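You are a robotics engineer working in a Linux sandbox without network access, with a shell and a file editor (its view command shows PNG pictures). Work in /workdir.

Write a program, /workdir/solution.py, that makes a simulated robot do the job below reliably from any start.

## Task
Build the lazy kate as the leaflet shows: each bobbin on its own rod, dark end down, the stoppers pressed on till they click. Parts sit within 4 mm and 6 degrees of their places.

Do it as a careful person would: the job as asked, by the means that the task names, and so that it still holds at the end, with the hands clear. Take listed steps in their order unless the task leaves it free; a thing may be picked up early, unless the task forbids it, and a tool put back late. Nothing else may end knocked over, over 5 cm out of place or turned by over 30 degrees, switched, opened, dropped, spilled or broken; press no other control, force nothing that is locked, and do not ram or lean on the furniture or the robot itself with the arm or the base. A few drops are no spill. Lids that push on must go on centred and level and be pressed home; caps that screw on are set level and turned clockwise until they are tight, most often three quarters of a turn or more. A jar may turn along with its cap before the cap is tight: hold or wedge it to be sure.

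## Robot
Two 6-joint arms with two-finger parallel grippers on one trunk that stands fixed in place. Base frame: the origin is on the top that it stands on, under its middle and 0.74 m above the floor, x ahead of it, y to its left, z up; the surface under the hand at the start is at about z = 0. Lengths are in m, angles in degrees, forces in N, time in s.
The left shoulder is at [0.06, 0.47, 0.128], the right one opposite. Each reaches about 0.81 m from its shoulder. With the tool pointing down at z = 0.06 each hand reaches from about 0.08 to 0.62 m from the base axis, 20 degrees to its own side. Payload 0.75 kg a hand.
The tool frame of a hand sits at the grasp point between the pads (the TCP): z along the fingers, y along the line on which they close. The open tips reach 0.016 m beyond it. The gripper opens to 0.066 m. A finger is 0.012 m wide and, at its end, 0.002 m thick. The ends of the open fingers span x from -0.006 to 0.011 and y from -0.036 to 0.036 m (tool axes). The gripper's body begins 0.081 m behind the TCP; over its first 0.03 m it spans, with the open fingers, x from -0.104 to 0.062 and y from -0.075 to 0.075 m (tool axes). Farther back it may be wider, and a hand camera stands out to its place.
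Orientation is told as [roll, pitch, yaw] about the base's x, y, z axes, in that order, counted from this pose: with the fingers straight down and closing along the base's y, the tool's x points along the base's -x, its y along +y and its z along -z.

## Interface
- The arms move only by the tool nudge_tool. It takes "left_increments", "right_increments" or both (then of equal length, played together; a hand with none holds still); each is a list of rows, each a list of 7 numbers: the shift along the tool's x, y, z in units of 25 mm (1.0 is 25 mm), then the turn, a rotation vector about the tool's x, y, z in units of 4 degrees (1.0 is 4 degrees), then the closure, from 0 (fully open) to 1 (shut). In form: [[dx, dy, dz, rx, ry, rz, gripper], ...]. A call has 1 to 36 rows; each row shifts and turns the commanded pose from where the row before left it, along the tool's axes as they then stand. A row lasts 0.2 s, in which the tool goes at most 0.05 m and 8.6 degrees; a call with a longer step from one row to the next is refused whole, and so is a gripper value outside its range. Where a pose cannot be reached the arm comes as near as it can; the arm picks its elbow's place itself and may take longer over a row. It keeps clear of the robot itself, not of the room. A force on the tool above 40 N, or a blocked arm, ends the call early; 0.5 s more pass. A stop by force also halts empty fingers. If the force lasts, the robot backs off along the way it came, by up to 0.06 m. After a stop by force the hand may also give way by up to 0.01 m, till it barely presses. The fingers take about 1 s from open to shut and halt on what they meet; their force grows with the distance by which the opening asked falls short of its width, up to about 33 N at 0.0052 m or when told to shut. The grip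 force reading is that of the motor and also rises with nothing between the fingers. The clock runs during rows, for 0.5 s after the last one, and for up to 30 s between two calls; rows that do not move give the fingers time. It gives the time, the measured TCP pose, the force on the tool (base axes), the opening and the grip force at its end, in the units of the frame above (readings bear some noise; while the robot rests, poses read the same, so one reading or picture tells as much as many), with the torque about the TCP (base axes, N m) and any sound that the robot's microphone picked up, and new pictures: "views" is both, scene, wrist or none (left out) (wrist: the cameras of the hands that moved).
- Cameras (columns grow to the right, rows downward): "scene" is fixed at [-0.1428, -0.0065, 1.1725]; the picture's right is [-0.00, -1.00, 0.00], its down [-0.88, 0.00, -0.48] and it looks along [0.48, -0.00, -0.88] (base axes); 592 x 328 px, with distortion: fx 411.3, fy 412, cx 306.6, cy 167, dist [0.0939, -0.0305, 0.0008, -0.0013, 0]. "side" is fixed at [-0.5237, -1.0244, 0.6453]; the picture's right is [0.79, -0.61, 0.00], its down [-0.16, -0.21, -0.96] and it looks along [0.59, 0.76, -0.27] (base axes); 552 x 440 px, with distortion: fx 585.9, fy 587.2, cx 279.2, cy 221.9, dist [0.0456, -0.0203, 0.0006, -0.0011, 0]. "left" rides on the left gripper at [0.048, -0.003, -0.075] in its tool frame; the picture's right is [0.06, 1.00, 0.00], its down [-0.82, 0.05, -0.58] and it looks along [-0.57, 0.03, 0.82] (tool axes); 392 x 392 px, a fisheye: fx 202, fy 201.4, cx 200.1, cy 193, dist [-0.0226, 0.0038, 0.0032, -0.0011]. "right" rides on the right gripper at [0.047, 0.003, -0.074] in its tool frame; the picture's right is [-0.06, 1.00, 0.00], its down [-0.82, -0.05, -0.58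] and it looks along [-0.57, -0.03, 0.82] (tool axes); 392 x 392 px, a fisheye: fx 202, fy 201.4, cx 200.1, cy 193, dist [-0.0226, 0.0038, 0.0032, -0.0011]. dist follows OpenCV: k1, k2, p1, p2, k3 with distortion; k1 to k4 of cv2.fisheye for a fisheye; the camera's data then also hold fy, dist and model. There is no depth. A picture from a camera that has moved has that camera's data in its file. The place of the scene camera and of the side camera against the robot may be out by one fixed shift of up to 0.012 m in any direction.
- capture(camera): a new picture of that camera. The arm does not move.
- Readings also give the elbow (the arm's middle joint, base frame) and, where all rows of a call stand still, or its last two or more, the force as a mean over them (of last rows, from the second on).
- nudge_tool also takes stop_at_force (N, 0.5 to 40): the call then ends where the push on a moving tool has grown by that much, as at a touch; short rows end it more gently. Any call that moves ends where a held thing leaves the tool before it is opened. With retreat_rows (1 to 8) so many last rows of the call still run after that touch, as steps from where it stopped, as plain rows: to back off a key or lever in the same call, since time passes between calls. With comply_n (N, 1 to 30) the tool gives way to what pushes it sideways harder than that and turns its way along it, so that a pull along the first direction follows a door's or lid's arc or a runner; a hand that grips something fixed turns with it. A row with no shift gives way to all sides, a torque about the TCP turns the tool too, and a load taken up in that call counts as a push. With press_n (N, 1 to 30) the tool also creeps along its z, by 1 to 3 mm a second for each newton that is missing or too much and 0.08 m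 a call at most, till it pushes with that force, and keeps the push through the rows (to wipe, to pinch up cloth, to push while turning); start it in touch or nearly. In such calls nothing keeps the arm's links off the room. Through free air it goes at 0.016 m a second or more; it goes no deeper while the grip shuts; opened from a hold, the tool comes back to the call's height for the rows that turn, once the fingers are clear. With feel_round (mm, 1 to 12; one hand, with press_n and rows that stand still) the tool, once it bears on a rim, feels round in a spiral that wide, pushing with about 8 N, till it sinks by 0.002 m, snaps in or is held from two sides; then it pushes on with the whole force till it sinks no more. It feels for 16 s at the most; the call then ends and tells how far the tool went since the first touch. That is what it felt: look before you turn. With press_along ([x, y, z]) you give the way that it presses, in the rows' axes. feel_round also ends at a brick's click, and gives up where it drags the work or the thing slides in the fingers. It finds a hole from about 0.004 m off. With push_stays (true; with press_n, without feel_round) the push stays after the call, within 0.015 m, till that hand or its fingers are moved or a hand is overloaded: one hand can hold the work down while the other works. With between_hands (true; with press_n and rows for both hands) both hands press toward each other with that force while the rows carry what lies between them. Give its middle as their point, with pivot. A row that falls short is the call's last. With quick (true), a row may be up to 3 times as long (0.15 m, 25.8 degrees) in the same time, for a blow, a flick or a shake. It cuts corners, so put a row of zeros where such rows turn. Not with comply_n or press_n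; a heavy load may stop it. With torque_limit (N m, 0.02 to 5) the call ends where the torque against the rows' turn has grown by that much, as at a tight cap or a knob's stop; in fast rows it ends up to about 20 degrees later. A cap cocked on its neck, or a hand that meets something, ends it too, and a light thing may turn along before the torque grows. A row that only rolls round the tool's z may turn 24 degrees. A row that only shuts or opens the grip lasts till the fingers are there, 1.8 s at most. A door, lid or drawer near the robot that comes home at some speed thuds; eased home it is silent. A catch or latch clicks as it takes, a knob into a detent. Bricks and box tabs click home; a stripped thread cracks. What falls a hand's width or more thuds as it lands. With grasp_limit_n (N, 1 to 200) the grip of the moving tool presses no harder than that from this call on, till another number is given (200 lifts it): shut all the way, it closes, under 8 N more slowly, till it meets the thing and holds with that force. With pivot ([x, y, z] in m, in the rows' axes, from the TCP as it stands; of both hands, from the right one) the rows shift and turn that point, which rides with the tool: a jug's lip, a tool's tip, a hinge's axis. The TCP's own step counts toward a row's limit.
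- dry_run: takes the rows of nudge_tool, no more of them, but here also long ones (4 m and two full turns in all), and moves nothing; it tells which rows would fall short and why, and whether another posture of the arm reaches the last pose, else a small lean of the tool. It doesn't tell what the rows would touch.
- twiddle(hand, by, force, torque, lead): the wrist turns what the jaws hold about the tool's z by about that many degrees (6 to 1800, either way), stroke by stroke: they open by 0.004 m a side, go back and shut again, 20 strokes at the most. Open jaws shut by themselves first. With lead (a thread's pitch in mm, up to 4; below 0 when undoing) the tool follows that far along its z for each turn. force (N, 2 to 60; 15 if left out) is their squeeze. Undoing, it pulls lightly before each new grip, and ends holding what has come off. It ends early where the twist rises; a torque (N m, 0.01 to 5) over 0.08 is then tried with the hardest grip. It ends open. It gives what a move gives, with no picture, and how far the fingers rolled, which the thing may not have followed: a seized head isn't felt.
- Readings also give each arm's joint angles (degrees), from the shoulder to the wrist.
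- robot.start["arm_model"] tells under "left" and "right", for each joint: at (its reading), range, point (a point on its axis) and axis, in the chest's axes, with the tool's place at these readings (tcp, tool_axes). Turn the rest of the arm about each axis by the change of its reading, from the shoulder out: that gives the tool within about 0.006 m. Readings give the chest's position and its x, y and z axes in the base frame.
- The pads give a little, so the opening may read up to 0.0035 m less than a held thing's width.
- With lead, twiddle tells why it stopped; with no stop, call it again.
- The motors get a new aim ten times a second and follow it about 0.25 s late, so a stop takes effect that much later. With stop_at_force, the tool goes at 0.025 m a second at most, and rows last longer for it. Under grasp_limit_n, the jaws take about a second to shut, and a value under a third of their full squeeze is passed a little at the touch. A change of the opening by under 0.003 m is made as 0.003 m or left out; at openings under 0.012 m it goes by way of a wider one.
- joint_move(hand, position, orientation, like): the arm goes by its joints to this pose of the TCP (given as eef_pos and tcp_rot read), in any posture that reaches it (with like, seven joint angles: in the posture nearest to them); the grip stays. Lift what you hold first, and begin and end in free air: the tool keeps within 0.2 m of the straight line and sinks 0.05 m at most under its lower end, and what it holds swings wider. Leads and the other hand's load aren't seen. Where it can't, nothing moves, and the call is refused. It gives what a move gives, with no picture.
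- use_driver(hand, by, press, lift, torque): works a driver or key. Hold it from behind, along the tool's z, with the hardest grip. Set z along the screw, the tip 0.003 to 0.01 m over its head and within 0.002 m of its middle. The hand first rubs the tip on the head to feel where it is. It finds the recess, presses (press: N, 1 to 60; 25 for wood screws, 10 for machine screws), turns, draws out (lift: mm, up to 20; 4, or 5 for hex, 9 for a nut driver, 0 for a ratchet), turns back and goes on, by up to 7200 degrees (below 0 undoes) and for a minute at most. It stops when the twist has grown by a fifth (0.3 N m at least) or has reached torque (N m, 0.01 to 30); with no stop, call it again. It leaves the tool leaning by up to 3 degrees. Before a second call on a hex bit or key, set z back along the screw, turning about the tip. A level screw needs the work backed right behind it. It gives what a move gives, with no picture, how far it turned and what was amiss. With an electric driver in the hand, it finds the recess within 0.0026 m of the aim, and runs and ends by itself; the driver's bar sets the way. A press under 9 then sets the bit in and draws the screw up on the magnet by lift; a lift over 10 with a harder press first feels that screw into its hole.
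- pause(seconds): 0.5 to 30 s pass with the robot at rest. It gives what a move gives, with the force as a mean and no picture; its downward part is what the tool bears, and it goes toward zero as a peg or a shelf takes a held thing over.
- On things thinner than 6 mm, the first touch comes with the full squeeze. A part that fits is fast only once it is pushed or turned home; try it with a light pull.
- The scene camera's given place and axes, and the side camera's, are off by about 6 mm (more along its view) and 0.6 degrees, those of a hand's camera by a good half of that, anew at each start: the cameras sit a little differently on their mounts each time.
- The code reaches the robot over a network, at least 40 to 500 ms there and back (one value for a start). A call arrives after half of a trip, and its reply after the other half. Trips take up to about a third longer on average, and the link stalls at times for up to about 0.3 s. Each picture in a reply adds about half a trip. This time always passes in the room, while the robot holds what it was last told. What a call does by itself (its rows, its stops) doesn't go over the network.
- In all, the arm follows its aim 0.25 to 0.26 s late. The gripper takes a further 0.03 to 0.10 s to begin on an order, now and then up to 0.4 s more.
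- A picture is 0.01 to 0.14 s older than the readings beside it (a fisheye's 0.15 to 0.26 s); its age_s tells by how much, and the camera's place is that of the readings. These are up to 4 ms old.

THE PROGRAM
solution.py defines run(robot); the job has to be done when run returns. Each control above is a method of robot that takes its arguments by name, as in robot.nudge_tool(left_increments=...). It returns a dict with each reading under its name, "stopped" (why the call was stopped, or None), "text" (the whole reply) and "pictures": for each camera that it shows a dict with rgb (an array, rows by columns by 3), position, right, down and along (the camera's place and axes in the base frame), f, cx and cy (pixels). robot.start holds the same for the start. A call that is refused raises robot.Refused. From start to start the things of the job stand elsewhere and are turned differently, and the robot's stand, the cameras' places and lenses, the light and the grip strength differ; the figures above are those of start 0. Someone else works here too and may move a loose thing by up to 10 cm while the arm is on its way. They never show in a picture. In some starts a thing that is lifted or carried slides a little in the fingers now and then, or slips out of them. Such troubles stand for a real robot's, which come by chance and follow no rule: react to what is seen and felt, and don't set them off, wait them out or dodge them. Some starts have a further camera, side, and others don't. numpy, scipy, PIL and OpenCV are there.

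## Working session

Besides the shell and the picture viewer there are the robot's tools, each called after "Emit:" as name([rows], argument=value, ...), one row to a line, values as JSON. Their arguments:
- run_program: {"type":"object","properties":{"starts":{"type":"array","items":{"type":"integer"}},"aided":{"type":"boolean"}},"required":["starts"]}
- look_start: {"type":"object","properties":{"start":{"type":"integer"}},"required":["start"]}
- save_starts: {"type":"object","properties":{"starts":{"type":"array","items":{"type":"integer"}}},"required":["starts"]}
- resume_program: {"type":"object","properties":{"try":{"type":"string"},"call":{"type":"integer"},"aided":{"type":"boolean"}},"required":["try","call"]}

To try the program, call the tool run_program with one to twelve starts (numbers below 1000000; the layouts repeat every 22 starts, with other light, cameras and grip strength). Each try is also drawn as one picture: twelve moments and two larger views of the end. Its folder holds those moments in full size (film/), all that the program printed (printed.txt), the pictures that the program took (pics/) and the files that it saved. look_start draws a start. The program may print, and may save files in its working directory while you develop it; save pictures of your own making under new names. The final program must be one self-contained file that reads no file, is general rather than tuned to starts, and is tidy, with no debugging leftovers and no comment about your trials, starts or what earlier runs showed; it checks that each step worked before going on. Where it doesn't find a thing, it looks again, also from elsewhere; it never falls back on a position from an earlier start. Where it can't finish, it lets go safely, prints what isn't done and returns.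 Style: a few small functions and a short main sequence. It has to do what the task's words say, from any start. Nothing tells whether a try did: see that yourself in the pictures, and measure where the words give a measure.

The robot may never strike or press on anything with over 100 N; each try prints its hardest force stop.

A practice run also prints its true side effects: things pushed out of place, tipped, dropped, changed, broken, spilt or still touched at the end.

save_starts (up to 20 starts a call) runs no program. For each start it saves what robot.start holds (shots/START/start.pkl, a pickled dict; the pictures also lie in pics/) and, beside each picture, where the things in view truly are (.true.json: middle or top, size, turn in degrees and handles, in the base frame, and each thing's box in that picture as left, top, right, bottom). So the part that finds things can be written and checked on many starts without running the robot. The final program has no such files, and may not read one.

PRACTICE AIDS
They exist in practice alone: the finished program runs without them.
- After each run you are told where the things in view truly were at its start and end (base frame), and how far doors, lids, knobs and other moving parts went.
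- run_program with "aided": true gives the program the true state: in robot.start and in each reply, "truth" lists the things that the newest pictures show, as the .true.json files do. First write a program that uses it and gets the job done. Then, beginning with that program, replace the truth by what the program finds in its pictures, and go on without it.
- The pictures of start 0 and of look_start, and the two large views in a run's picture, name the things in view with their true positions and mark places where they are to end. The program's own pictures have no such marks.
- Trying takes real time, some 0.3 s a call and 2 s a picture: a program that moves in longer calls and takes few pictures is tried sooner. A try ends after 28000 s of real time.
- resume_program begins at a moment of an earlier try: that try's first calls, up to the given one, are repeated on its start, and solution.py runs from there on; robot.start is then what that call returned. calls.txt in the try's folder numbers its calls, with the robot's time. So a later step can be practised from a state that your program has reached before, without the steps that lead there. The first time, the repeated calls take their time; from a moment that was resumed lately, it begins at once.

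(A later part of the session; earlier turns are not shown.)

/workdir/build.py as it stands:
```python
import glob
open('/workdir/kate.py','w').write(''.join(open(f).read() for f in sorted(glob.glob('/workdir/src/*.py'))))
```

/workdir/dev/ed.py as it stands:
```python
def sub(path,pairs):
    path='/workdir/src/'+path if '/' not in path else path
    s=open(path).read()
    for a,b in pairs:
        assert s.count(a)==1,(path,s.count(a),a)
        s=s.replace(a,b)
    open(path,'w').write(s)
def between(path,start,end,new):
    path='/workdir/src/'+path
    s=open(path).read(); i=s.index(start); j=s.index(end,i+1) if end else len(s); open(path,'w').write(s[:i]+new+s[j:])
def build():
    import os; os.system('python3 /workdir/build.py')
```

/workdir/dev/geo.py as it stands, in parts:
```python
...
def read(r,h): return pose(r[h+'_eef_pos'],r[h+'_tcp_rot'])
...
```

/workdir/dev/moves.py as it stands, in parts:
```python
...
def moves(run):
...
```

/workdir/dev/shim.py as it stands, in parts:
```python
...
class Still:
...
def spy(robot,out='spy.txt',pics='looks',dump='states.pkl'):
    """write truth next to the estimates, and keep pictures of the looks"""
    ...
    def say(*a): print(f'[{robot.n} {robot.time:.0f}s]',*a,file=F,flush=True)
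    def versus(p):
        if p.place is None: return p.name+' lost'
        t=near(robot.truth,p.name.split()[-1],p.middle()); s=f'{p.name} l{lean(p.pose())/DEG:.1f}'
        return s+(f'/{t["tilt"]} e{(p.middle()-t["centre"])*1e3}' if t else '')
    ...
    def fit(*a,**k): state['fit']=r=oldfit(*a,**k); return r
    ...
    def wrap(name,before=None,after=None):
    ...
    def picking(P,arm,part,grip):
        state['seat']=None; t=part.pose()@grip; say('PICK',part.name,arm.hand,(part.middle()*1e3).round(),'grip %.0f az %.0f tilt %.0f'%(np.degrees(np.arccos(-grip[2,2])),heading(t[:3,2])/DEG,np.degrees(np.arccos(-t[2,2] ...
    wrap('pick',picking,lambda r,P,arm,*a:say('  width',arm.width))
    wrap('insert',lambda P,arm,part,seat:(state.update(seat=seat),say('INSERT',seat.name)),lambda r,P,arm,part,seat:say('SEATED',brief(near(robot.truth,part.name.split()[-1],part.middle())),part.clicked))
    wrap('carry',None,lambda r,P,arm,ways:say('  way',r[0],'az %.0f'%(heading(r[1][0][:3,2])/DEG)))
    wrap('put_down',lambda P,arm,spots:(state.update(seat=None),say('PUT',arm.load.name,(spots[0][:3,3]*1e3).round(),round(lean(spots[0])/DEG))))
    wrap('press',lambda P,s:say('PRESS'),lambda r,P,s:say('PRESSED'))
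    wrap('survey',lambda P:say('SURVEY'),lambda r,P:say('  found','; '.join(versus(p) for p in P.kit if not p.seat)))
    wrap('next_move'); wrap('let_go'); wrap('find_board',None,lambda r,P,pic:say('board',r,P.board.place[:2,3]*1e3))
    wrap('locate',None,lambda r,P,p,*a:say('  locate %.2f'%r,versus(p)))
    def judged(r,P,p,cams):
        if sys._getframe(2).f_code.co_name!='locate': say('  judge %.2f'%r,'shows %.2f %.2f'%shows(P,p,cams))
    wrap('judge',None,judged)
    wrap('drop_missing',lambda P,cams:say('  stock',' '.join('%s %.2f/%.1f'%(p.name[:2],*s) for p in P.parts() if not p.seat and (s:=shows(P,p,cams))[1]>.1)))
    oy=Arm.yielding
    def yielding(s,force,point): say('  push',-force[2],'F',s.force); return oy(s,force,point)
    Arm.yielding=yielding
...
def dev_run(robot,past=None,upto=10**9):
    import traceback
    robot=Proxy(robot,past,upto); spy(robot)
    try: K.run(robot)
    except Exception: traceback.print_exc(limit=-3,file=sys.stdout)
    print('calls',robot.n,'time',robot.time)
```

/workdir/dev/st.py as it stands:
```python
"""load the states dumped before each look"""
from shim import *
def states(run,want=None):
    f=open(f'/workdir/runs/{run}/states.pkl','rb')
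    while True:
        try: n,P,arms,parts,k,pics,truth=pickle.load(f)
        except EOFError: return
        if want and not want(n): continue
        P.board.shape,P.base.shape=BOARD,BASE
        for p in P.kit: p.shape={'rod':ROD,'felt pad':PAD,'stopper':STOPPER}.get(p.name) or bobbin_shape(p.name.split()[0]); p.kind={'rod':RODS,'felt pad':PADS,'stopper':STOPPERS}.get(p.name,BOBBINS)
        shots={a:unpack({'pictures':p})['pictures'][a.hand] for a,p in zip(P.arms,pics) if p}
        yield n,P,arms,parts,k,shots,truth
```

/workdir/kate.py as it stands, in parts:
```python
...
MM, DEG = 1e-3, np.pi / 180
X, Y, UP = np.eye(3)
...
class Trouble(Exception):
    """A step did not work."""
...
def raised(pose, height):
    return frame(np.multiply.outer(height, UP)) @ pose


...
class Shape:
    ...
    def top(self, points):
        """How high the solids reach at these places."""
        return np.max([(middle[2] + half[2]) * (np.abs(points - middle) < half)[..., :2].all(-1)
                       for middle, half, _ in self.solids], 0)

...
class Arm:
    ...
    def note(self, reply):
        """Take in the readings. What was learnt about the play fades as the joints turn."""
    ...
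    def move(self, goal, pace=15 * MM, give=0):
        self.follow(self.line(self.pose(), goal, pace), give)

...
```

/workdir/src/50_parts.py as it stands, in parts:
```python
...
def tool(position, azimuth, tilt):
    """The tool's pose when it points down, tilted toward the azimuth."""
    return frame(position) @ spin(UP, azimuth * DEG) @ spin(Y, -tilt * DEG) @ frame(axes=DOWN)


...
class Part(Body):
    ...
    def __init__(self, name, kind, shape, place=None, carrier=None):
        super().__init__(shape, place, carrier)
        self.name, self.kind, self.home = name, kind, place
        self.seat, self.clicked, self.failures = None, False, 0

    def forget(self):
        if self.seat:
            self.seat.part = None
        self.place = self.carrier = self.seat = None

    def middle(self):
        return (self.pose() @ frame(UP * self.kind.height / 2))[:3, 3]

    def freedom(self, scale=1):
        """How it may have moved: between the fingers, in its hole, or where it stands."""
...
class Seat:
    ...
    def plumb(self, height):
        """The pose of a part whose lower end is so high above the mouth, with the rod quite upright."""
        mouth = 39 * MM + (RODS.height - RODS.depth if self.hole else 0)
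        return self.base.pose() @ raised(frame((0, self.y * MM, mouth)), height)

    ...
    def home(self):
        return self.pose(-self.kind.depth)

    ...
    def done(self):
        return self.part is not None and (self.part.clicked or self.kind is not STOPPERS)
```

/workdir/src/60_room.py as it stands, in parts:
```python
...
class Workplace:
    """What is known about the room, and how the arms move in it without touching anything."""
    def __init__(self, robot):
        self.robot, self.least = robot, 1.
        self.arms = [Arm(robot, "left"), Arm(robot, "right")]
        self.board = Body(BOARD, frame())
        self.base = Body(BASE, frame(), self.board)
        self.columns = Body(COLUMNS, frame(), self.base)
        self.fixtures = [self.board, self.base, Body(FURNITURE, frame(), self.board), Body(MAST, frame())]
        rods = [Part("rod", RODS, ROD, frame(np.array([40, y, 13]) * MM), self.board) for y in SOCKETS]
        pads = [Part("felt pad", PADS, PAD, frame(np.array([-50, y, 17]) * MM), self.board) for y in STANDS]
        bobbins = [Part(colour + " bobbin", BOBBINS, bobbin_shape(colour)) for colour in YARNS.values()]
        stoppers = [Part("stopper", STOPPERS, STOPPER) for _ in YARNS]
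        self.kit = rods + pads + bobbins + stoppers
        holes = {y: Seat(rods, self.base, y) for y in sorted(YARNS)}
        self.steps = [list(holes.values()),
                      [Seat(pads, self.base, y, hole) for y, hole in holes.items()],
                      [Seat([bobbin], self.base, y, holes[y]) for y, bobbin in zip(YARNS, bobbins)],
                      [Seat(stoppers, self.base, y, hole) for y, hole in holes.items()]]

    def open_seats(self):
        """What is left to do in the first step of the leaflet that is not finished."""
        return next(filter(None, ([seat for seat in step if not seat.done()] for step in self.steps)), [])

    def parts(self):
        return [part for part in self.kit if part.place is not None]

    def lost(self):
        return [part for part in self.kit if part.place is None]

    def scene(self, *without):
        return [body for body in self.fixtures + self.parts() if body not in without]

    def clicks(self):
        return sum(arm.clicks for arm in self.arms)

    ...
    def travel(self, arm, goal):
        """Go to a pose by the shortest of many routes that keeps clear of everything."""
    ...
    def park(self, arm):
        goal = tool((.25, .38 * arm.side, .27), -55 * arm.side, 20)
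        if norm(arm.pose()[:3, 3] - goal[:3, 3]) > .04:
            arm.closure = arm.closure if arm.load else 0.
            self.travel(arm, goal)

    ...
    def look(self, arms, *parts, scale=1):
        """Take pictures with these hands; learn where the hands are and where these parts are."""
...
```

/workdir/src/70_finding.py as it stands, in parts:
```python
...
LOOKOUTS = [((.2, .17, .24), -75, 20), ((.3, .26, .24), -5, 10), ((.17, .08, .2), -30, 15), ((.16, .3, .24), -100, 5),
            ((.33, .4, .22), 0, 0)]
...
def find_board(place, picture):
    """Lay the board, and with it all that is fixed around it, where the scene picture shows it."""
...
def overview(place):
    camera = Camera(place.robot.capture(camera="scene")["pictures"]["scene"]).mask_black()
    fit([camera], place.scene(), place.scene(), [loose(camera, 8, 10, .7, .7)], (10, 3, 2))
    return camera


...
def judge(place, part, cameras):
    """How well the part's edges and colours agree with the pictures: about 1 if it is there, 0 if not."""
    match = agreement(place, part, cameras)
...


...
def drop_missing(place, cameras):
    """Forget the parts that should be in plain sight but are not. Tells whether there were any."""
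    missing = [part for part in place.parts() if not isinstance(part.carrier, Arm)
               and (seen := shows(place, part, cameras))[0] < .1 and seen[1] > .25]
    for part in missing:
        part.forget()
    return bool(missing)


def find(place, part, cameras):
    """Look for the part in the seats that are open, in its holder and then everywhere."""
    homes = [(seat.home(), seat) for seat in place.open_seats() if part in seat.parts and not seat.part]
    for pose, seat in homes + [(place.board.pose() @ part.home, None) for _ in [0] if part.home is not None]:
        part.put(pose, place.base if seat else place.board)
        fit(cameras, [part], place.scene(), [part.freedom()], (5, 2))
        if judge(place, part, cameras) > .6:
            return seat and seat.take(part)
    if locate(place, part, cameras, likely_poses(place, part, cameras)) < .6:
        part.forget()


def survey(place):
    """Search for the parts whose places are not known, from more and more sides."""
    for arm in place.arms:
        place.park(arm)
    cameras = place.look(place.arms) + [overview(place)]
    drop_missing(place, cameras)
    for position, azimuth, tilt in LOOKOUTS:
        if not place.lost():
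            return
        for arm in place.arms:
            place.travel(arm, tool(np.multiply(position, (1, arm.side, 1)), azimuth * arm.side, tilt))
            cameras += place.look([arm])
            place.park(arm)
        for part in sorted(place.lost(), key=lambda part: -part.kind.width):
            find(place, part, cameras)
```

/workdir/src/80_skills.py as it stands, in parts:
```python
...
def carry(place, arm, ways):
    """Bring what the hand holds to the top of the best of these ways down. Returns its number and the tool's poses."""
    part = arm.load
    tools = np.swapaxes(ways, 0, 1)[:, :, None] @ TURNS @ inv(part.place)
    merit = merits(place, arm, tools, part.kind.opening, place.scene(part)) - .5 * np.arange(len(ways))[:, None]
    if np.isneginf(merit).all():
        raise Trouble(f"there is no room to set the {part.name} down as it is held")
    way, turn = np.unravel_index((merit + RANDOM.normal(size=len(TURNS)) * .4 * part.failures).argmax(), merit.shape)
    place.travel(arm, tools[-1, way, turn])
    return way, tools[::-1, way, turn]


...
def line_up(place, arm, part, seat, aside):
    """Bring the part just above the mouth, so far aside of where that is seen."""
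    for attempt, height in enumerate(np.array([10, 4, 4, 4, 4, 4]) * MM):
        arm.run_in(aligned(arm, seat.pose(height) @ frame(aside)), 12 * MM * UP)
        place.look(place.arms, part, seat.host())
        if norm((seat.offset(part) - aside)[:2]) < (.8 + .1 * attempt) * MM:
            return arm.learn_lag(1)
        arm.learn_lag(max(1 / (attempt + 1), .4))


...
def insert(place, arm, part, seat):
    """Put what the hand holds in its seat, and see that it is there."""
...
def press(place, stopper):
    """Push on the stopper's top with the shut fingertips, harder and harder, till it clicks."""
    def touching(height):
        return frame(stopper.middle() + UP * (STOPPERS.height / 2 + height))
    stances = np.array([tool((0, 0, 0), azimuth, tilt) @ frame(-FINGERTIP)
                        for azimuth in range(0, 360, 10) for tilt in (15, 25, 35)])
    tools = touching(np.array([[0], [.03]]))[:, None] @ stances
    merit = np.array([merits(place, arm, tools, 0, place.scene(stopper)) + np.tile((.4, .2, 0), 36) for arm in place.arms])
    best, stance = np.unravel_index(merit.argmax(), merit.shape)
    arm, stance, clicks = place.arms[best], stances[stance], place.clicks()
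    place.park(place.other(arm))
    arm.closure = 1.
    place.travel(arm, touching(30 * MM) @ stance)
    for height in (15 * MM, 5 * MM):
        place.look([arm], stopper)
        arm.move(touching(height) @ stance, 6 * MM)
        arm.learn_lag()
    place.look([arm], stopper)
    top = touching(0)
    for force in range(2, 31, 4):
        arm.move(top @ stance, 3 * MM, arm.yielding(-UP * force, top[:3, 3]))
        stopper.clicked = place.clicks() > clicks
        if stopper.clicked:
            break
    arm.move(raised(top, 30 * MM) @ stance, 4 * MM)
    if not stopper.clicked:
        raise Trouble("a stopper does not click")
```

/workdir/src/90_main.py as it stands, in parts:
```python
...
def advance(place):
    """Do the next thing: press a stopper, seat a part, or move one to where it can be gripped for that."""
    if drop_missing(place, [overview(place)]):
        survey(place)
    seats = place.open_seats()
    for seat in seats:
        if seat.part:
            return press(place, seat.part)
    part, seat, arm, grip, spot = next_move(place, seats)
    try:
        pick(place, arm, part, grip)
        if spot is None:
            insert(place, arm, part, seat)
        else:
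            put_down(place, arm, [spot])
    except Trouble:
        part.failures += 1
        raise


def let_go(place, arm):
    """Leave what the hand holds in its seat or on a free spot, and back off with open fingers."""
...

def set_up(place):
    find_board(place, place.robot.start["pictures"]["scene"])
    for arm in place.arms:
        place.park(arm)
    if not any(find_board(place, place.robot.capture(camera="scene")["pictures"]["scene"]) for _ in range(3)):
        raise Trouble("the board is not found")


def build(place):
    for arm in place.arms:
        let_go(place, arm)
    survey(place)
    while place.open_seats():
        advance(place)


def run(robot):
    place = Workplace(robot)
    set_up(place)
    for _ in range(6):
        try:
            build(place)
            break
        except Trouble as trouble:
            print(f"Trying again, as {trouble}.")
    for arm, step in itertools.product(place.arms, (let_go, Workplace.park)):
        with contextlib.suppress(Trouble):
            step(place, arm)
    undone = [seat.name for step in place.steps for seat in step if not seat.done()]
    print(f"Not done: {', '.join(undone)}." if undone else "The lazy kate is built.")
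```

Emit:
run_program(starts=[7,15,5,16], aided=true)

```text
start 7: the program ran to its end; ended at 1741 s after 655 calls; force stops 0; side effects: none; picture: runs/018_start7/film.png
truly, at the start (base frame, m): steel rod middle [0.365, 0.255, 0.088], turned -90.0 degrees; felt brake pad middle [0.275, 0.24, 0.021], turned -90.0 degrees; spinning bobbin middle [0.399, -0.316, 0.05], turned 101.0 degrees; steel rod middle [0.365, 0.31, 0.088], turned -90.0 degrees; felt brake pad middle [0.275, 0.308, 0.021], turned -90.0 degrees; spinning bobbin middle [0.238, -0.106, 0.059], turned 82.0 degrees; steel rod middle [0.365, 0.365, 0.088], turned -90.0 degrees; felt brake pad middle [0.275, 0.376, 0.021], turned -90.0 degrees; spinning bobbin middle [0.415, -0.046, 0.059], turned -170.0 degrees; wooden stopper middle [0.126, 0.143, 0.013], turned 131.0 degrees; wooden stopper middle [0.246, -0.043, 0.022], turned 43.0 degrees; wooden stopper middle [0.129, -0.013, 0.013], turned 94.0 degrees; napkin basket middle [0.32, -0.56, 0.025], turned -90.0 degrees; leaflet middle [0.529, 0.051, 0.473], turned -89.0 degrees; yellow t-shirt middle [0.324, 0.734, 0.039], its own corners (two of the hem, then the upper outer ends) [[0.265, 0.728, 0.006], [0.306, 0.733, 0.005], [0.361, 0.636, 0.005], [0.278, 0.81, 0.005]], the middle of its top edge [0.417, 0.727, 0.005], 20% lying open; lazy kate base middle [0.325, 0.07, 0.024], turned -90.0 degrees
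truly, at the end (base frame, m): steel rod middle [0.325, -0.015, 0.092], turned -180.0 degrees; felt brake pad middle [0.325, -0.015, 0.043], turned -110.0 degrees; spinning bobbin middle [0.326, 0.154, 0.097], turned 127.0 degrees; steel rod middle [0.325, 0.07, 0.092], turned 178.0 degrees; felt brake pad middle [0.325, 0.07, 0.043], turned -103.0 degrees; spinning bobbin middle [0.326, 0.07, 0.097], turned 139.0 degrees; steel rod middle [0.325, 0.155, 0.092], turned -119.0 degrees; felt brake pad middle [0.326, 0.155, 0.043], turned 30.0 degrees; spinning bobbin middle [0.326, -0.015, 0.097], turned 176.0 degrees; wooden stopper middle [0.325, -0.015, 0.168], turned 112.0 degrees; wooden stopper middle [0.246, -0.043, 0.022], turned 43.0 degrees; wooden stopper middle [0.325, 0.07, 0.168], turned 135.0 degrees; napkin basket middle [0.32, -0.56, 0.025], turned -90.0 degrees; lazy kate board middle [0.325, 0.07, 0.016], turned -90.0 degrees; lazy kate base middle [0.325, 0.07, 0.024], turned -90.0 degrees; yellow t-shirt middle [0.324, 0.734, 0.039], its own corners (two of the hem, then the upper outer ends) [[0.265, 0.728, 0.006], [0.306, 0.733, 0.005], [0.361, 0.636, 0.005], [0.278, 0.81, 0.005]], the middle of its top edge [0.417, 0.727, 0.005], 20% lying open
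Trying again, as things are not as they were by the stopper.
Trying again, as no part for the middle felt pad is found or can be reached.
Trying again, as no part for the middle felt pad is found or can be reached.
Trying again, as no part for the middle felt pad is found or can be reached.
Trying again, as no part for the middle felt pad is found or can be reached.
Trying again, as no part for the middle felt pad is found or can be reached.
Not done: the middle felt pad, the left stopper.
calls 655 time 1738.1

start 15: the program ran to its end; ended at 1290 s after 530 calls; force stops 0; side effects: none; picture: runs/018_start15/film.png
truly, at the start (base frame, m): steel rod middle [0.365, 0.255, 0.088], turned -90.0 degrees; felt brake pad middle [0.275, 0.24, 0.021], turned -90.0 degrees; spinning bobbin middle [0.422, -0.221, 0.059], turned -2.0 degrees; steel rod middle [0.365, 0.31, 0.088], turned -90.0 degrees; felt brake pad middle [0.275, 0.308, 0.021], turned -90.0 degrees; spinning bobbin middle [0.246, -0.148, 0.059], turned 16.0 degrees; steel rod middle [0.365, 0.365, 0.088], turned -90.0 degrees; felt brake pad middle [0.275, 0.376, 0.021], turned -90.0 degrees; spinning bobbin middle [0.419, -0.138, 0.059], turned -33.0 degrees; wooden stopper middle [0.137, 0.147, 0.013], turned 91.0 degrees; wooden stopper middle [0.143, -0.01, 0.013], turned -141.0 degrees; wooden stopper middle [0.335, -0.143, 0.022], turned 20.0 degrees; napkin basket middle [0.32, -0.56, 0.025], turned -90.0 degrees; leaflet middle [0.531, 0.055, 0.473], turned -91.0 degrees; lazy kate base middle [0.325, 0.07, 0.024], turned -90.0 degrees; lazy kate board middle [0.325, 0.07, 0.016], turned -90.0 degrees
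truly, at the end (base frame, m): steel rod middle [0.325, -0.015, 0.092], turned -143.0 degrees; felt brake pad middle [0.325, 0.07, 0.043], turned -82.0 degrees; spinning bobbin middle [0.326, 0.156, 0.097], turned 80.0 degrees; steel rod middle [0.325, 0.07, 0.092], turned 178.0 degrees; felt brake pad middle [0.325, 0.155, 0.043], turned -103.0 degrees; spinning bobbin middle [0.325, 0.069, 0.097], turned 79.0 degrees; steel rod middle [0.325, 0.155, 0.092], turned -50.0 degrees; felt brake pad middle [0.325, -0.015, 0.043], turned 12.0 degrees; spinning bobbin middle [0.325, -0.014, 0.097], turned 57.0 degrees; wooden stopper middle [0.325, 0.155, 0.168], turned 32.0 degrees; wooden stopper middle [0.325, -0.015, 0.168], turned -162.0 degrees; wooden stopper middle [0.325, 0.07, 0.168], turned 49.0 degrees; napkin basket middle [0.32, -0.56, 0.025], turned -90.0 degrees; lazy kate board middle [0.325, 0.07, 0.016], turned -90.0 degrees; lazy kate base middle [0.325, 0.07, 0.024], turned -90.0 degrees; yellow t-shirt middle [0.324, 0.734, 0.039], its own corners (two of the hem, then the upper outer ends) [[0.265, 0.728, 0.006], [0.306, 0.733, 0.005], [0.361, 0.636, 0.005], [0.278, 0.81, 0.005]], the middle of its top edge [0.417, 0.727, 0.005], 20% lying open
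truly, parts that move: label printer lid turns from 0 (shut) to 100 (open) degrees: -0 at the start, -0 to -0 on the way, -0 at the end
The lazy kate is built.
calls 530 time 1289.4

start 5: the program ran to its end; ended at 1256 s after 591 calls; force stops 0; side effects: none; picture: runs/018_start5/film.png
truly, at the start (base frame, m): steel rod middle [0.365, 0.255, 0.088], turned -90.0 degrees; felt brake pad middle [0.275, 0.24, 0.021], turned -90.0 degrees; spinning bobbin middle [0.401, -0.339, 0.026], turned -12.0 degrees; steel rod middle [0.365, 0.31, 0.088], turned -90.0 degrees; felt brake pad middle [0.275, 0.308, 0.021], turned -90.0 degrees; spinning bobbin middle [0.288, -0.122, 0.059], turned -69.0 degrees; steel rod middle [0.365, 0.365, 0.088], turned -90.0 degrees; felt brake pad middle [0.275, 0.376, 0.021], turned -90.0 degrees; spinning bobbin middle [0.436, 0.02, 0.059], turned -102.0 degrees; wooden stopper middle [0.16, 0.15, 0.013], turned -19.0 degrees; wooden stopper middle [0.213, 0.079, 0.022], turned -54.0 degrees; wooden stopper middle [0.152, -0.072, 0.013], turned 21.0 degrees; napkin basket middle [0.32, -0.56, 0.025], turned -90.0 degrees; leaflet middle [0.519, 0.065, 0.473], turned -89.0 degrees; yellow t-shirt middle [0.324, 0.734, 0.039], its own corners (two of the hem, then the upper outer ends) [[0.265, 0.728, 0.006], [0.306, 0.733, 0.005], [0.361, 0.636, 0.005], [0.278, 0.81, 0.005]], the middle of its top edge [0.417, 0.727, 0.005], 20% lying open
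truly, at the end (base frame, m): steel rod middle [0.325, -0.015, 0.092], turned -144.0 degrees; felt brake pad middle [0.325, -0.015, 0.043], turned -100.0 degrees; spinning bobbin middle [0.326, 0.155, 0.097], turned -57.0 degrees; steel rod middle [0.325, 0.07, 0.092], turned 179.0 degrees; felt brake pad middle [0.325, 0.07, 0.043], turned -102.0 degrees; spinning bobbin middle [0.326, 0.07, 0.097], turned -35.0 degrees; steel rod middle [0.326, 0.155, 0.092], turned -133.0 degrees; felt brake pad middle [0.326, 0.155, 0.043], turned 32.0 degrees; spinning bobbin middle [0.325, -0.014, 0.097], turned 147.0 degrees; wooden stopper middle [0.325, -0.015, 0.168], turned -41.0 degrees; wooden stopper middle [0.326, 0.154, 0.168], turned -34.0 degrees; wooden stopper middle [0.325, 0.07, 0.168], turned 44.0 degrees; napkin basket middle [0.32, -0.56, 0.025], turned -90.0 degrees; lazy kate board middle [0.325, 0.07, 0.016], turned -90.0 degrees; lazy kate base middle [0.325, 0.07, 0.024], turned -90.0 degrees; leaflet middle [0.519, 0.065, 0.473], turned -89.0 degrees
truly, parts that move: label printer lid turns from 0 (shut) to 100 (open) degrees: -0 at the start, -0 to -0 on the way, -0 at the end
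The lazy kate is built.
calls 591 time 1256.0

start 16: the program ran to its end; ended at 1603 s after 668 calls; force stops 0; side effects: none; picture: runs/018_start16/film.png
truly, at the start (base frame, m): steel rod middle [0.365, 0.205, 0.088], turned -90.0 degrees; felt brake pad middle [0.275, 0.19, 0.021], turned -90.0 degrees; spinning bobbin middle [0.371, -0.347, 0.05], turned 138.0 degrees; steel rod middle [0.365, 0.26, 0.088], turned -90.0 degrees; felt brake pad middle [0.275, 0.258, 0.021], turned -90.0 degrees; spinning bobbin middle [0.228, -0.237, 0.059], turned 30.0 degrees; steel rod middle [0.365, 0.315, 0.088], turned -90.0 degrees; felt brake pad middle [0.275, 0.326, 0.021], turned -90.0 degrees; spinning bobbin middle [0.47, 0.075, 0.054], turned 128.0 degrees; wooden stopper middle [0.149, 0.083, 0.013], turned 155.0 degrees; wooden stopper middle [0.136, -0.08, 0.013], turned 135.0 degrees; wooden stopper middle [0.158, -0.023, 0.013], turned 90.0 degrees; lazy kate base middle [0.325, 0.02, 0.024], turned -90.0 degrees; lazy kate board middle [0.325, 0.02, 0.016], turned -90.0 degrees; leaflet middle [0.519, 0.02, 0.473], turned -89.0 degrees; yellow t-shirt middle [0.324, 0.684, 0.039], its own corners (two of the hem, then the upper outer ends) [[0.265, 0.677, 0.006], [0.306, 0.683, 0.005], [0.362, 0.586, 0.005], [0.278, 0.76, 0.005]], the middle of its top edge [0.417, 0.677, 0.005], 20% lying open
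truly, at the end (base frame, m): steel rod middle [0.325, -0.065, 0.092], turned -139.0 degrees; felt brake pad middle [0.325, 0.021, 0.043], turned -60.0 degrees; spinning bobbin middle [0.326, 0.105, 0.097], turned -106.0 degrees; steel rod middle [0.325, 0.02, 0.092], turned 180.0 degrees; felt brake pad middle [0.325, -0.065, 0.043], turned -105.0 degrees; spinning bobbin middle [0.326, 0.02, 0.097], turned -68.0 degrees; steel rod middle [0.325, 0.105, 0.092], turned -99.0 degrees; felt brake pad middle [0.326, 0.105, 0.043], turned 33.0 degrees; spinning bobbin middle [0.326, -0.065, 0.097], turned -20.0 degrees; wooden stopper middle [0.325, -0.065, 0.168], turned 136.0 degrees; wooden stopper middle [0.325, 0.02, 0.168], turned 172.0 degrees; wooden stopper middle [0.158, -0.023, 0.013], turned 90.0 degrees; napkin basket middle [0.32, -0.61, 0.025], turned -90.0 degrees; yellow t-shirt middle [0.324, 0.684, 0.039], its own corners (two of the hem, then the upper outer ends) [[0.265, 0.677, 0.006], [0.306, 0.683, 0.005], [0.362, 0.586, 0.005], [0.278, 0.76, 0.005]], the middle of its top edge [0.417, 0.677, 0.005], 20% lying open; shirt basket middle [0.32, 0.682, 0.025], turned -90.0 degrees; lazy kate board middle [0.325, 0.02, 0.016], turned -90.0 degrees
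truly, parts that move: label printer lid turns from 0 (shut) to 100 (open) degrees: -0 at the start, -0 to -0 on the way, -0 at the end
Trying again, as things are not as they were by the stopper.
Trying again, as no part for the middle felt pad is found or can be reached.
Trying again, as no part for the middle felt pad is found or can be reached.
Trying again, as no part for the middle felt pad is found or can be reached.
Trying again, as no part for the middle felt pad is found or can be reached.
Trying again, as no part for the middle felt pad is found or can be reached.
Not done: the middle felt pad, the left stopper.
calls 668 time 1601.1
```

```bash
cd /workdir
for s in 7 16; do echo == $s; grep -n -A9 'PICK stopper' runs/018_start$s/spy.txt | tail -11 | cut -c1-200; done; echo; grep -c . runs/018_*/spy.txt
```

```text
== 7
--
285:[479 1140s] PICK stopper left [255. -55.  21.] grip 40 az -30 tilt 40 least 1
286-[481 1148s]   look l 420 0.63 d 2 stopper l0.6/0 e[  8.3 -12.2  -0.9] 
287-[481 1148s]   judge 0.76 shows 0.39 0.76
288-[481 1148s]   stock st 0.39/0.8
289-[481 1148s] TROUBLE in pick things are not as they were by the stopper
290-[483 1152s] SURVEY
291-[487 1164s]   look lr 1106 0.64 d 3 2  
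292-[488 1164s]   stock st 0.88/0.3
293-[490 1171s]   look l 905 0.65 d 1  
294-[493 1180s]   look r 837 0.64 d 2  
== 16
--
296:[492 1048s] PICK stopper right [156. -21.  15.] grip 130 az 110 tilt 50 least 1
297-[495 1069s]   look r 241 0.63 d 4 stopper l179.6/180 e[-2.8  3.5  1.7] 
298-[495 1069s]   judge 0.67 shows 0.33 0.72
299-[495 1069s]   stock st 0.33/0.7
300-[495 1069s] TROUBLE in pick things are not as they were by the stopper
301-[497 1072s] SURVEY
302-[500 1081s]   look lr 1152 0.62 d 2 2  
303-[501 1081s]   stock st 0.52/0.5
304-[503 1086s]   look l 888 0.65 d 2  
305-[506 1095s]   look r 848 0.57 d 2  

runs/018_start15/spy.txt:313
runs/018_start16/spy.txt:455
runs/018_start5/spy.txt:339
runs/018_start7/spy.txt:444
```

```bash
cd /workdir; sed -n '/PICK.*bobbin/,$p' runs/018_start15/spy.txt | grep -v stock | sed 's/felt pad/pad/g; s/  */ /g; s/; rod l[^@]*@/ @/' | cut -c1-130 | tail -115
```

```text
[327 824s] look r 413 0.74 d 2 orange bobbin l0.7/0 e[12.2 3.5 0.7] 
[327 824s] judge 1.05 shows 0.59 0.46
[329 828s] look r 352 0.73 d 0 orange bobbin l1.1/0 e[12.1 3.4 0.5] 
[331 831s] look r 264 0.64 d 1 orange bobbin l0.3/0 e[12.5 3.7 0.3] 
[334 838s] look r 408 0.67 d 1 orange bobbin l0.2/0 e[12.1 4.1 0.9] 
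[334 838s] width 0.0449
[334 838s] PUT orange bobbin [ 128. -183. -1.] 0
[335 843s] way 0 az 101
[336 844s] look r 366 0.63 d 2 orange bobbin l0.9/1 e[11.5 1.7 0.5] 
[338 848s] look r 283 0.67 d 1 orange bobbin l0.5/0 e[11. 1.3 0.4] 
[340 851s] look r 216 0.67 d 0 orange bobbin l0.3/0 e[11.4 1.3 0.1] 
[344 859s] look r 413 0.72 d 1 orange bobbin l0.6/0 e[11.3 1.8 0.2] 
[345 859s] PICK orange bobbin left [ 126. -182. 50.] grip 45 az -99 tilt 45 least 1
[349 876s] look l 236 0.75 d 2 orange bobbin l1.0/0 e[14.4 3. 0.4] 
[349 876s] judge 1.04 shows 0.57 0.53
[351 879s] look l 191 0.76 d 3 orange bobbin l1.3/0 e[11.3 2.6 0.3] 
[353 883s] look l 192 0.70 d 0 orange bobbin l0.2/0 e[11.8 2.3 0.2] 
[356 889s] look l 159 0.72 d 1 orange bobbin l1.1/1 e[11.1 1.7 -0.4] 
[356 889s] width 0.0428
[356 889s] INSERT the left orange bobbin
[357 897s] way 0 az -70
[361 909s] look lr 1396 0.70 d 2 2 orange bobbin l1.1/1 e[8.7 4.5 1. ] @[ 0.3 2.5 26.8] F[-0.1 0.5 -0.6]
[364 916s] look lr 1400 0.68 d 1 1 orange bobbin l0.2/0 e[8.7 4.8 1.1] @[-1.5 0.7 9.9] F[-0.4 0.6 0.9]
[367 923s] look lr 1395 0.68 d 0 1 orange bobbin l0.6/0 e[9. 4.7 0.6] @[ 0. -0.4 3.4] F[-0.3 1.7 1. ]
[370 928s] look lr 1384 0.68 d 1 0 orange bobbin l0.3/0 e[8.5 4.5 0.7] @[-0.4 -0.1 -5.6] F[0.3 1.1 0.8]
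[373 934s] look lr 1353 0.69 d 1 0 orange bobbin l0.1/0 e[8.3 4.1 0.4] @[ 0.8 0.4 -41.8] F[-0.1 0.2 1.7]
[376 941s] look lr 1266 0.68 d 1 0 orange bobbin l0.3/0 e[9. 3.9 0.7] @[ 2.5 0.7 -78.5] F[0.1 0.6 1. ]
[379 947s] look lr 1128 0.64 d 1 0 orange bobbin l0.1/0 e[9.5 3.7 0.2] @[ 1.5 0.9 -115.2] F[-0.8 0.3 0.7]
[382 952s] look lr 1101 0.64 d 0 0 orange bobbin l0.1/0 e[8.9 4. 0.5] @[ 1.3 1.6 -118.8] F[0.3 0.5 0.8]
[386 959s] look lr 1512 0.65 d 0 0 orange bobbin l0.4/0 e[9.2 4.2 0.6] 
[386 959s] judge 1.05 shows 0.67 1.00
[386 959s] SEATED ([0.325, 0.156, 0.097], 0, [0.047, 0.147]) False
[387 959s] PICK stopper right [152. -9. 12.] grip 20 az 80 tilt 20 least 1
[390 971s] look r 352 0.64 d 2 stopper l0.5/0 e[ 9.4 2.2 -0.9] 
[390 971s] judge 1.12 shows 0.66 0.78
[392 975s] look r 274 0.66 d 0 stopper l0.8/0 e[ 9.5 2.2 -0.8] 
[394 979s] look r 248 0.65 d 0 stopper l1.1/0 e[ 9.5 2.4 -0.8] 
[397 984s] look r 267 0.62 d 1 stopper l3.6/0 e[10.6 4.4 -2.1] 
[397 984s] width 0.0241
[397 984s] INSERT the right stopper
[398 989s] way 0 az 59
[401 998s] look lr 1543 0.66 d 1 1 stopper l1.4/3 e[10. 3.8 -0.4] @[-0.1 -2.6 26.1] F[2.3 3.8 1.9]
[404 1005s] look lr 1483 0.66 d 1 0 stopper l1.1/3 e[9.9 4.4 0.3] @[0.9 1.4 5.3] F[2.7 4.9 1.2]
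[407 1012s] look lr 1478 0.66 d 1 1 stopper l0.6/4 e[9.7 4.5 0. ] @[-0.3 -1.3 5. ] F[ 0.1 -0.6 1.2]
[410 1020s] look lr 1483 0.66 d 0 1 stopper l0.5/4 e[ 9.8 3.9 -0.3] @[-0.1 0.2 4.7] F[-0.3 -1.8 2.3]
[413 1025s] look lr 1451 0.66 d 0 1 stopper l0.5/4 e[ 9.7 4.5 -0.4] @[-0.4 -0.1 -5.5] F[-0.8 0.1 1.7]
[416 1030s] look lr 1443 0.65 d 0 1 stopper l0.6/4 e[10.3 4. -0.1] @[ -0.3 0. -11.1] F[-0.3 0.6 0.7]
[420 1037s] look lr 1643 0.65 d 0 0 stopper l0.8/0 e[9.2 4. 0.8] 
[420 1037s] judge 0.83 shows 0.54 1.53
[420 1037s] SEATED ([0.326, -0.014, 0.169], 0, [0.156, 0.182]) False
[421 1037s] PRESS
[424 1047s] look r 586 0.67 d 1 stopper l1.0/0 e[8.9 4.4 0.7] 
[426 1051s] look r 555 0.63 d 0 stopper l1.1/0 e[9. 4.1 0.7] 
[428 1054s] look r 537 0.62 d 0 stopper l1.3/0 e[8.8 4. 0.8] 
[428 1054s] push 2.0 F [4.2 6.5 2.3]
[429 1056s] push 6.0 F [2.1 2. 2.2]
[430 1057s] push 10.0 F [ 0.2 -0.8 5.3]
[431 1058s] push 14.0 F [-2.5 -3.1 9. ]
[432 1059s] push 18.0 F [ 1.7 2.5 15.9]
[433 1061s] push 22.0 F [-0.2 -0.7 18.7]
[435 1065s] PRESSED
[436 1065s] PICK stopper right [ 347. -139. 21.] grip 30 az 30 tilt 30 least 1
[438 1073s] look r 215 0.66 d 2 stopper l0.8/0 e[11.6 3.7 -1.5] 
[438 1073s] judge 0.92 shows 0.48 0.79
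[440 1077s] look r 150 0.73 d 0 stopper l0.9/0 e[11.7 3.7 -1.5] 
[442 1081s] look r 106 0.71 d 0 stopper l1.2/0 e[11.7 3.9 -1.4] 
[445 1087s] look r 260 0.60 d 0 stopper l2.3/0 e[13.1 5. -1.7] 
[445 1087s] width 0.0238
[445 1087s] INSERT the middle stopper
[446 1093s] way 0 az 60
[449 1100s] look lr 1545 0.69 d 2 3 stopper l1.1/2 e[ 8.7 4.6 -0.6] @[ 1.7 -0.1 22.8] F[-0.7 -0.9 0.7]
[452 1108s] look lr 1481 0.67 d 1 0 stopper l0.8/2 e[ 9.1 5.4 -0.3] @[1.9 1.6 1.1] F[3.7 7. 1. ]
[455 1115s] look lr 1495 0.67 d 1 0 stopper l1.0/2 e[ 9.2 5.2 -0.7] @[ 1.2 -0.3 4.6] F[3.1 6. 0.9]
[458 1122s] look lr 1491 0.67 d 0 0 stopper l0.7/2 e[ 8.6 4.5 -1.2] @[-0.3 0.1 4.1] F[2.2 6.8 0.5]
[461 1127s] look lr 1465 0.65 d 0 0 stopper l0.8/2 e[ 8.8 4.9 -0.5] @[ 0.3 0.8 -6.3] F[3.2 5.4 1.7]
[464 1132s] look lr 1451 0.66 d 0 0 stopper l0.5/2 e[ 8.4 5.6 -0.6] @[ 0.8 0.8 -8.4] F[-1.9 -2.9 -1. ]
[467 1137s] look lr 1443 0.66 d 0 3 stopper l0.7/2 e[ 8.7 4.9 -1. ] @[ 0.3 -0.1 -11.7] F[-2.7 -4.5 -1. ]
[471 1144s] look lr 1647 0.66 d 0 1 stopper l0.4/0 e[8.4 4.4 0.4] 
[471 1144s] judge 0.90 shows 0.51 1.53
[471 1144s] SEATED ([0.325, 0.069, 0.169], 0, [0.156, 0.182]) False
[472 1144s] PRESS
[475 1158s] look l 506 0.69 d 1 stopper l0.4/0 e[8.5 4.3 0.4] 
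[477 1161s] look l 476 0.66 d 0 stopper l0.5/0 e[7.8 4.8 0.4] 
[479 1165s] look l 438 0.68 d 1 stopper l0.5/0 e[8.1 4.7 0.5] 
[479 1165s] push 2.0 F [ 3.2 -4.3 1.5]
[480 1166s] push 6.0 F [ 3.2 -4.7 4. ]
[481 1168s] push 10.0 F [-2.6 2.7 7.4]
[482 1169s] push 14.0 F [ 1.5 -2.1 14.3]
[484 1174s] PRESSED
[485 1174s] PICK stopper left [145. 149. 13.] grip 90 az -92 tilt 10 least 1
[487 1182s] look l 539 0.63 d 3 stopper l90.6/88 e[5.5 0.9 0.6] 
[487 1182s] judge 1.08 shows 0.70 0.68
[489 1186s] look l 372 0.62 d 1 stopper l90.3/88 e[7.1 1. 0.6] 
[491 1190s] look l 320 0.62 d 1 stopper l90.1/88 e[7.8 1.1 0.7] 
[494 1196s] look l 377 0.57 d 1 stopper l90.1/88 e[ 8.6 1.3 -0.9] 
[494 1196s] width 0.0238
[494 1196s] INSERT the left stopper
[496 1206s] way 0 az 10
[499 1216s] look lr 804 0.62 d 2 1 stopper l0.9/1 e[8. 3.5 0.5] @[-5.2 -3.7 26.7] F[-1. 1.8 0.4]
[502 1223s] look lr 853 0.62 d 1 1 stopper l0.9/1 e[ 8.1 4.1 -0. ] @[-1.6 -0.9 10.4] F[-0.6 0.3 1.5]
[505 1230s] look lr 827 0.61 d 1 0 stopper l0.2/1 e[ 8.3 3.8 -0.7] @[-0. -0.3 3.1] F[0.3 0. 1.4]
[508 1235s] look lr 790 0.62 d 1 0 stopper l0.9/1 e[ 7.8 4.1 -0.4] @[-0.5 -0.5 -4.6] F[-0.6 -1.1 1.2]
[511 1239s] look lr 756 0.63 d 1 1 stopper l1.7/2 e[ 8.5 3.9 -1. ] @[ 0.8 -0.6 -13.1] F[-0.6 0.7 1.1]
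[515 1247s] look lr 969 0.65 d 4 0 stopper l0.1/0 e[8.7 4.3 0.3] 
[515 1247s] judge 0.79 shows 0.36 1.43
[515 1247s] SEATED ([0.325, 0.155, 0.169], 0, [0.156, 0.182]) False
[516 1247s] PRESS
[520 1269s] look l 645 0.71 d 2 stopper l0.2/0 e[8.7 3.9 0.3] 
[522 1272s] look l 628 0.71 d 0 stopper l0.5/0 e[8.5 3.9 0.4] 
[524 1276s] look l 650 0.71 d 1 stopper l0.7/0 e[8.2 4.1 0.6] 
[524 1276s] push 2.0 F [ 2.7 -3.2 0.8]
[525 1278s] push 6.0 F [-0.5 -0.2 5.5]
[526 1279s] push 10.0 F [-0.1 1.4 12.1]
[527 1280s] push 14.0 F [-1.2 0.7 16. ]
[529 1285s] PRESSED
```

```bash
cd /workdir/dev; python3 - <<'E'
from ed import *
sub('70_finding.py',[('''    """Forget the parts that should be in plain sight but are not. Tells whether there were any."""
    missing = [part for part in place.parts() if not isinstance(part.carrier, Arm)''','''    """Forget the loose parts that should be in plain sight but are not. Tells whether there were any."""
    missing = [part for part in place.parts() if not part.seat and not isinstance(part.carrier, Arm)'''),
('''    homes = [(seat.home(), seat) for seat in place.open_seats() if part in seat.parts and not seat.part]
    for pose, seat in homes + [(place.board.pose() @ part.home, None) for _ in [0] if part.home is not None]:
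''','''    homes = [(seat.home(), seat) for seat in place.open_seats() if part in seat.parts and not seat.part]
    homes += [(place.board.pose() @ pose, None) for pose in part.holders]
    for pose, seat in homes:
''')])
between('70_finding.py','def survey',None,'''def look_out(place, position, azimuth, tilt):
    cameras = []
    for arm in place.arms:
        place.travel(arm, tool(np.multiply(position, (1, arm.side, 1)), azimuth * arm.side, tilt))
        cameras += place.look([arm])
        place.park(arm)
    return cameras


def survey(place):
    """Search for the parts whose places are not known, from more and more sides."""
    for arm in place.arms:
        place.park(arm)
    cameras = place.look(place.arms) + [overview(place)]
    drop_missing(place, cameras)
    for lookout in LOOKOUTS:
        if place.lost():
            cameras += look_out(place, *lookout)
        for part in sorted(place.lost(), key=lambda part: -part.kind.width):
            find(place, part, cameras)
''')
sub('50_parts.py',[("self.name, self.kind, self.home = name, kind, place","self.name, self.kind, self.holders = name, kind, [place] if carrier else []")])
sub('80_skills.py',[('''    for force in range(2, 31, 4):
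        arm.move(top @ stance, 3 * MM, arm.yielding(-UP * force, top[:3, 3]))
        stopper.clicked = place.clicks() > clicks
        if stopper.clicked:
            break
    arm.move(raised(top, 30 * MM) @ stance, 4 * MM)
    if not stopper.clicked:
''','''    with contextlib.suppress(Trouble):
        for force in range(2, 35, 4):
            if place.clicks() == clicks:
                arm.move(top @ stance, 3 * MM, arm.yielding(-UP * force, top[:3, 3]))
    arm.move(raised(top, 30 * MM) @ stance, 4 * MM)
    stopper.clicked = place.clicks() > clicks
    if not stopper.clicked:
        stopper.failures += 1
'''),("np.array([10, 4, 4, 4, 4, 4])","np.array([12, 4, 4, 4, 4, 4])")])
sub('90_main.py',[('''    seats = place.open_seats()
    for seat in seats:
        if seat.part:
            return press(place, seat.part)
    part, seat''','''    seats = [seat for seat in place.open_seats() if not seat.part]
    for seat in place.open_seats():
        if seat.part and not (seat.part.failures and seats):
            return press(place, seat.part)
    part, seat'''),
('''    part = arm.load
    if part and arm.width''','''    arm.note(place.robot.pause(seconds=1.5))
    part = arm.load
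    if part and arm.width''')])
between('90_main.py','def set_up',None,'''def set_up(place):
    find_board(place, place.robot.start["pictures"]["scene"])
    for arm in place.arms:
        place.park(arm)
    place.ready = any(find_board(place, place.robot.capture(camera="scene")["pictures"]["scene"]) for _ in range(3))
    if not place.ready:
        raise Trouble("the board is not found")


def inspect(place):
    """Look the kate over from both sides, for the bobbins and the stoppers on top of them."""
    for arm in place.arms:
        place.park(arm)
    cameras = look_out(place, *LOOKOUTS[2])
    for seat in place.steps[3] + place.steps[2]:
        fit(cameras, [seat.part], place.scene(), [seat.part.freedom(2)], (6, 2))
        off = norm(seat.part.middle() - seat.plumb(seat.kind.height / 2 - seat.kind.depth)[:3, 3])
        if off > 4 * MM or judge(place, seat.part, cameras) < .4:
            seat.part.forget()
            raise Trouble(f"{seat.name} is not seen in its place")


def build(place):
    if not place.ready:
        set_up(place)
    for arm in place.arms:
        let_go(place, arm)
    survey(place)
    while place.open_seats():
        advance(place)
    inspect(place)


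def run(robot):
    place = Workplace(robot)
    for _ in range(6):
        try:
            build(place)
            break
        except Trouble as trouble:
            print(f"Trying again, as {trouble}.")
    for step, arm in itertools.product((let_go, Workplace.park), place.arms):
        with contextlib.suppress(Trouble):
            step(place, arm)
    undone = [seat.name for step in place.steps for seat in step if not seat.done()]
    print(f"Not done: {', '.join(undone)}." if undone else "The lazy kate is built.")
''')
sub('60_room.py',[("self.robot, self.least = robot, 1.","self.robot, self.least, self.ready = robot, 1., False")])
build()
sub('/workdir/dev/shim.py',[("    wrap('next_move');","    wrap('inspect',lambda P:say('INSPECT'),lambda r,P:say('  seen','; '.join(versus(p) for p in P.kit[6:])))\n    wrap('next_move');"),
("    print('calls',robot.n,'time',robot.time)","")])
E
cat > res.py <<'E'
"""short report of a batch"""
from moves import *
for d in sorted(glob.glob(f'/workdir/runs/{sys.argv[1]}*')):
    S=open(d+'/spy.txt').read().split('\n'); P=open(d+'/printed.txt').read().strip().split('\n')
    print(os.path.basename(d),P[-1][:60],'| picks',sum('] PICK' in l for l in S),'puts',sum('] PUT' in l for l in S),'looks',sum('  look' in l for l in S))
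    for l in [l for l in S if 'TROUBLE' in l or 'SURVEY' in l][1:7]: print('   ',l[:170])
    for l in [l for l in moves(d+'/log.pkl') if 'snap' not in l and 'board' not in l and 'base' not in l and '[647' not in l and 'new at [32' not in l][:5]: print('  ',l[:170])
E
python3 -c "import sys; sys.path.insert(0,'/workdir'); import kate"; python3 res.py 018
```

```text
018_start15 calls 530 time 1289.4 | picks 13 puts 1 looks 164
018_start16 calls 668 time 1601.1 | picks 14 puts 2 looks 211
    [495 1069s] TROUBLE in pick things are not as they were by the stopper
    [497 1072s] SURVEY
    [532 1182s] TROUBLE in next_move no part for the middle felt pad is found or can be reached
    [532 1182s] SURVEY
    [566 1286s] TROUBLE in next_move no part for the middle felt pad is found or can be reached
    [566 1286s] SURVEY
018_start5 calls 591 time 1256.0 | picks 14 puts 2 looks 187
018_start7 calls 655 time 1738.1 | picks 13 puts 1 looks 205
    [46 119s] SURVEY
    [481 1148s] TROUBLE in pick things are not as they were by the stopper
    [483 1152s] SURVEY
    [519 1276s] TROUBLE in next_move no part for the middle felt pad is found or can be reached
    [519 1276s] SURVEY
    [553 1391s] TROUBLE in next_move no part for the middle felt pad is found or can be reached
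```

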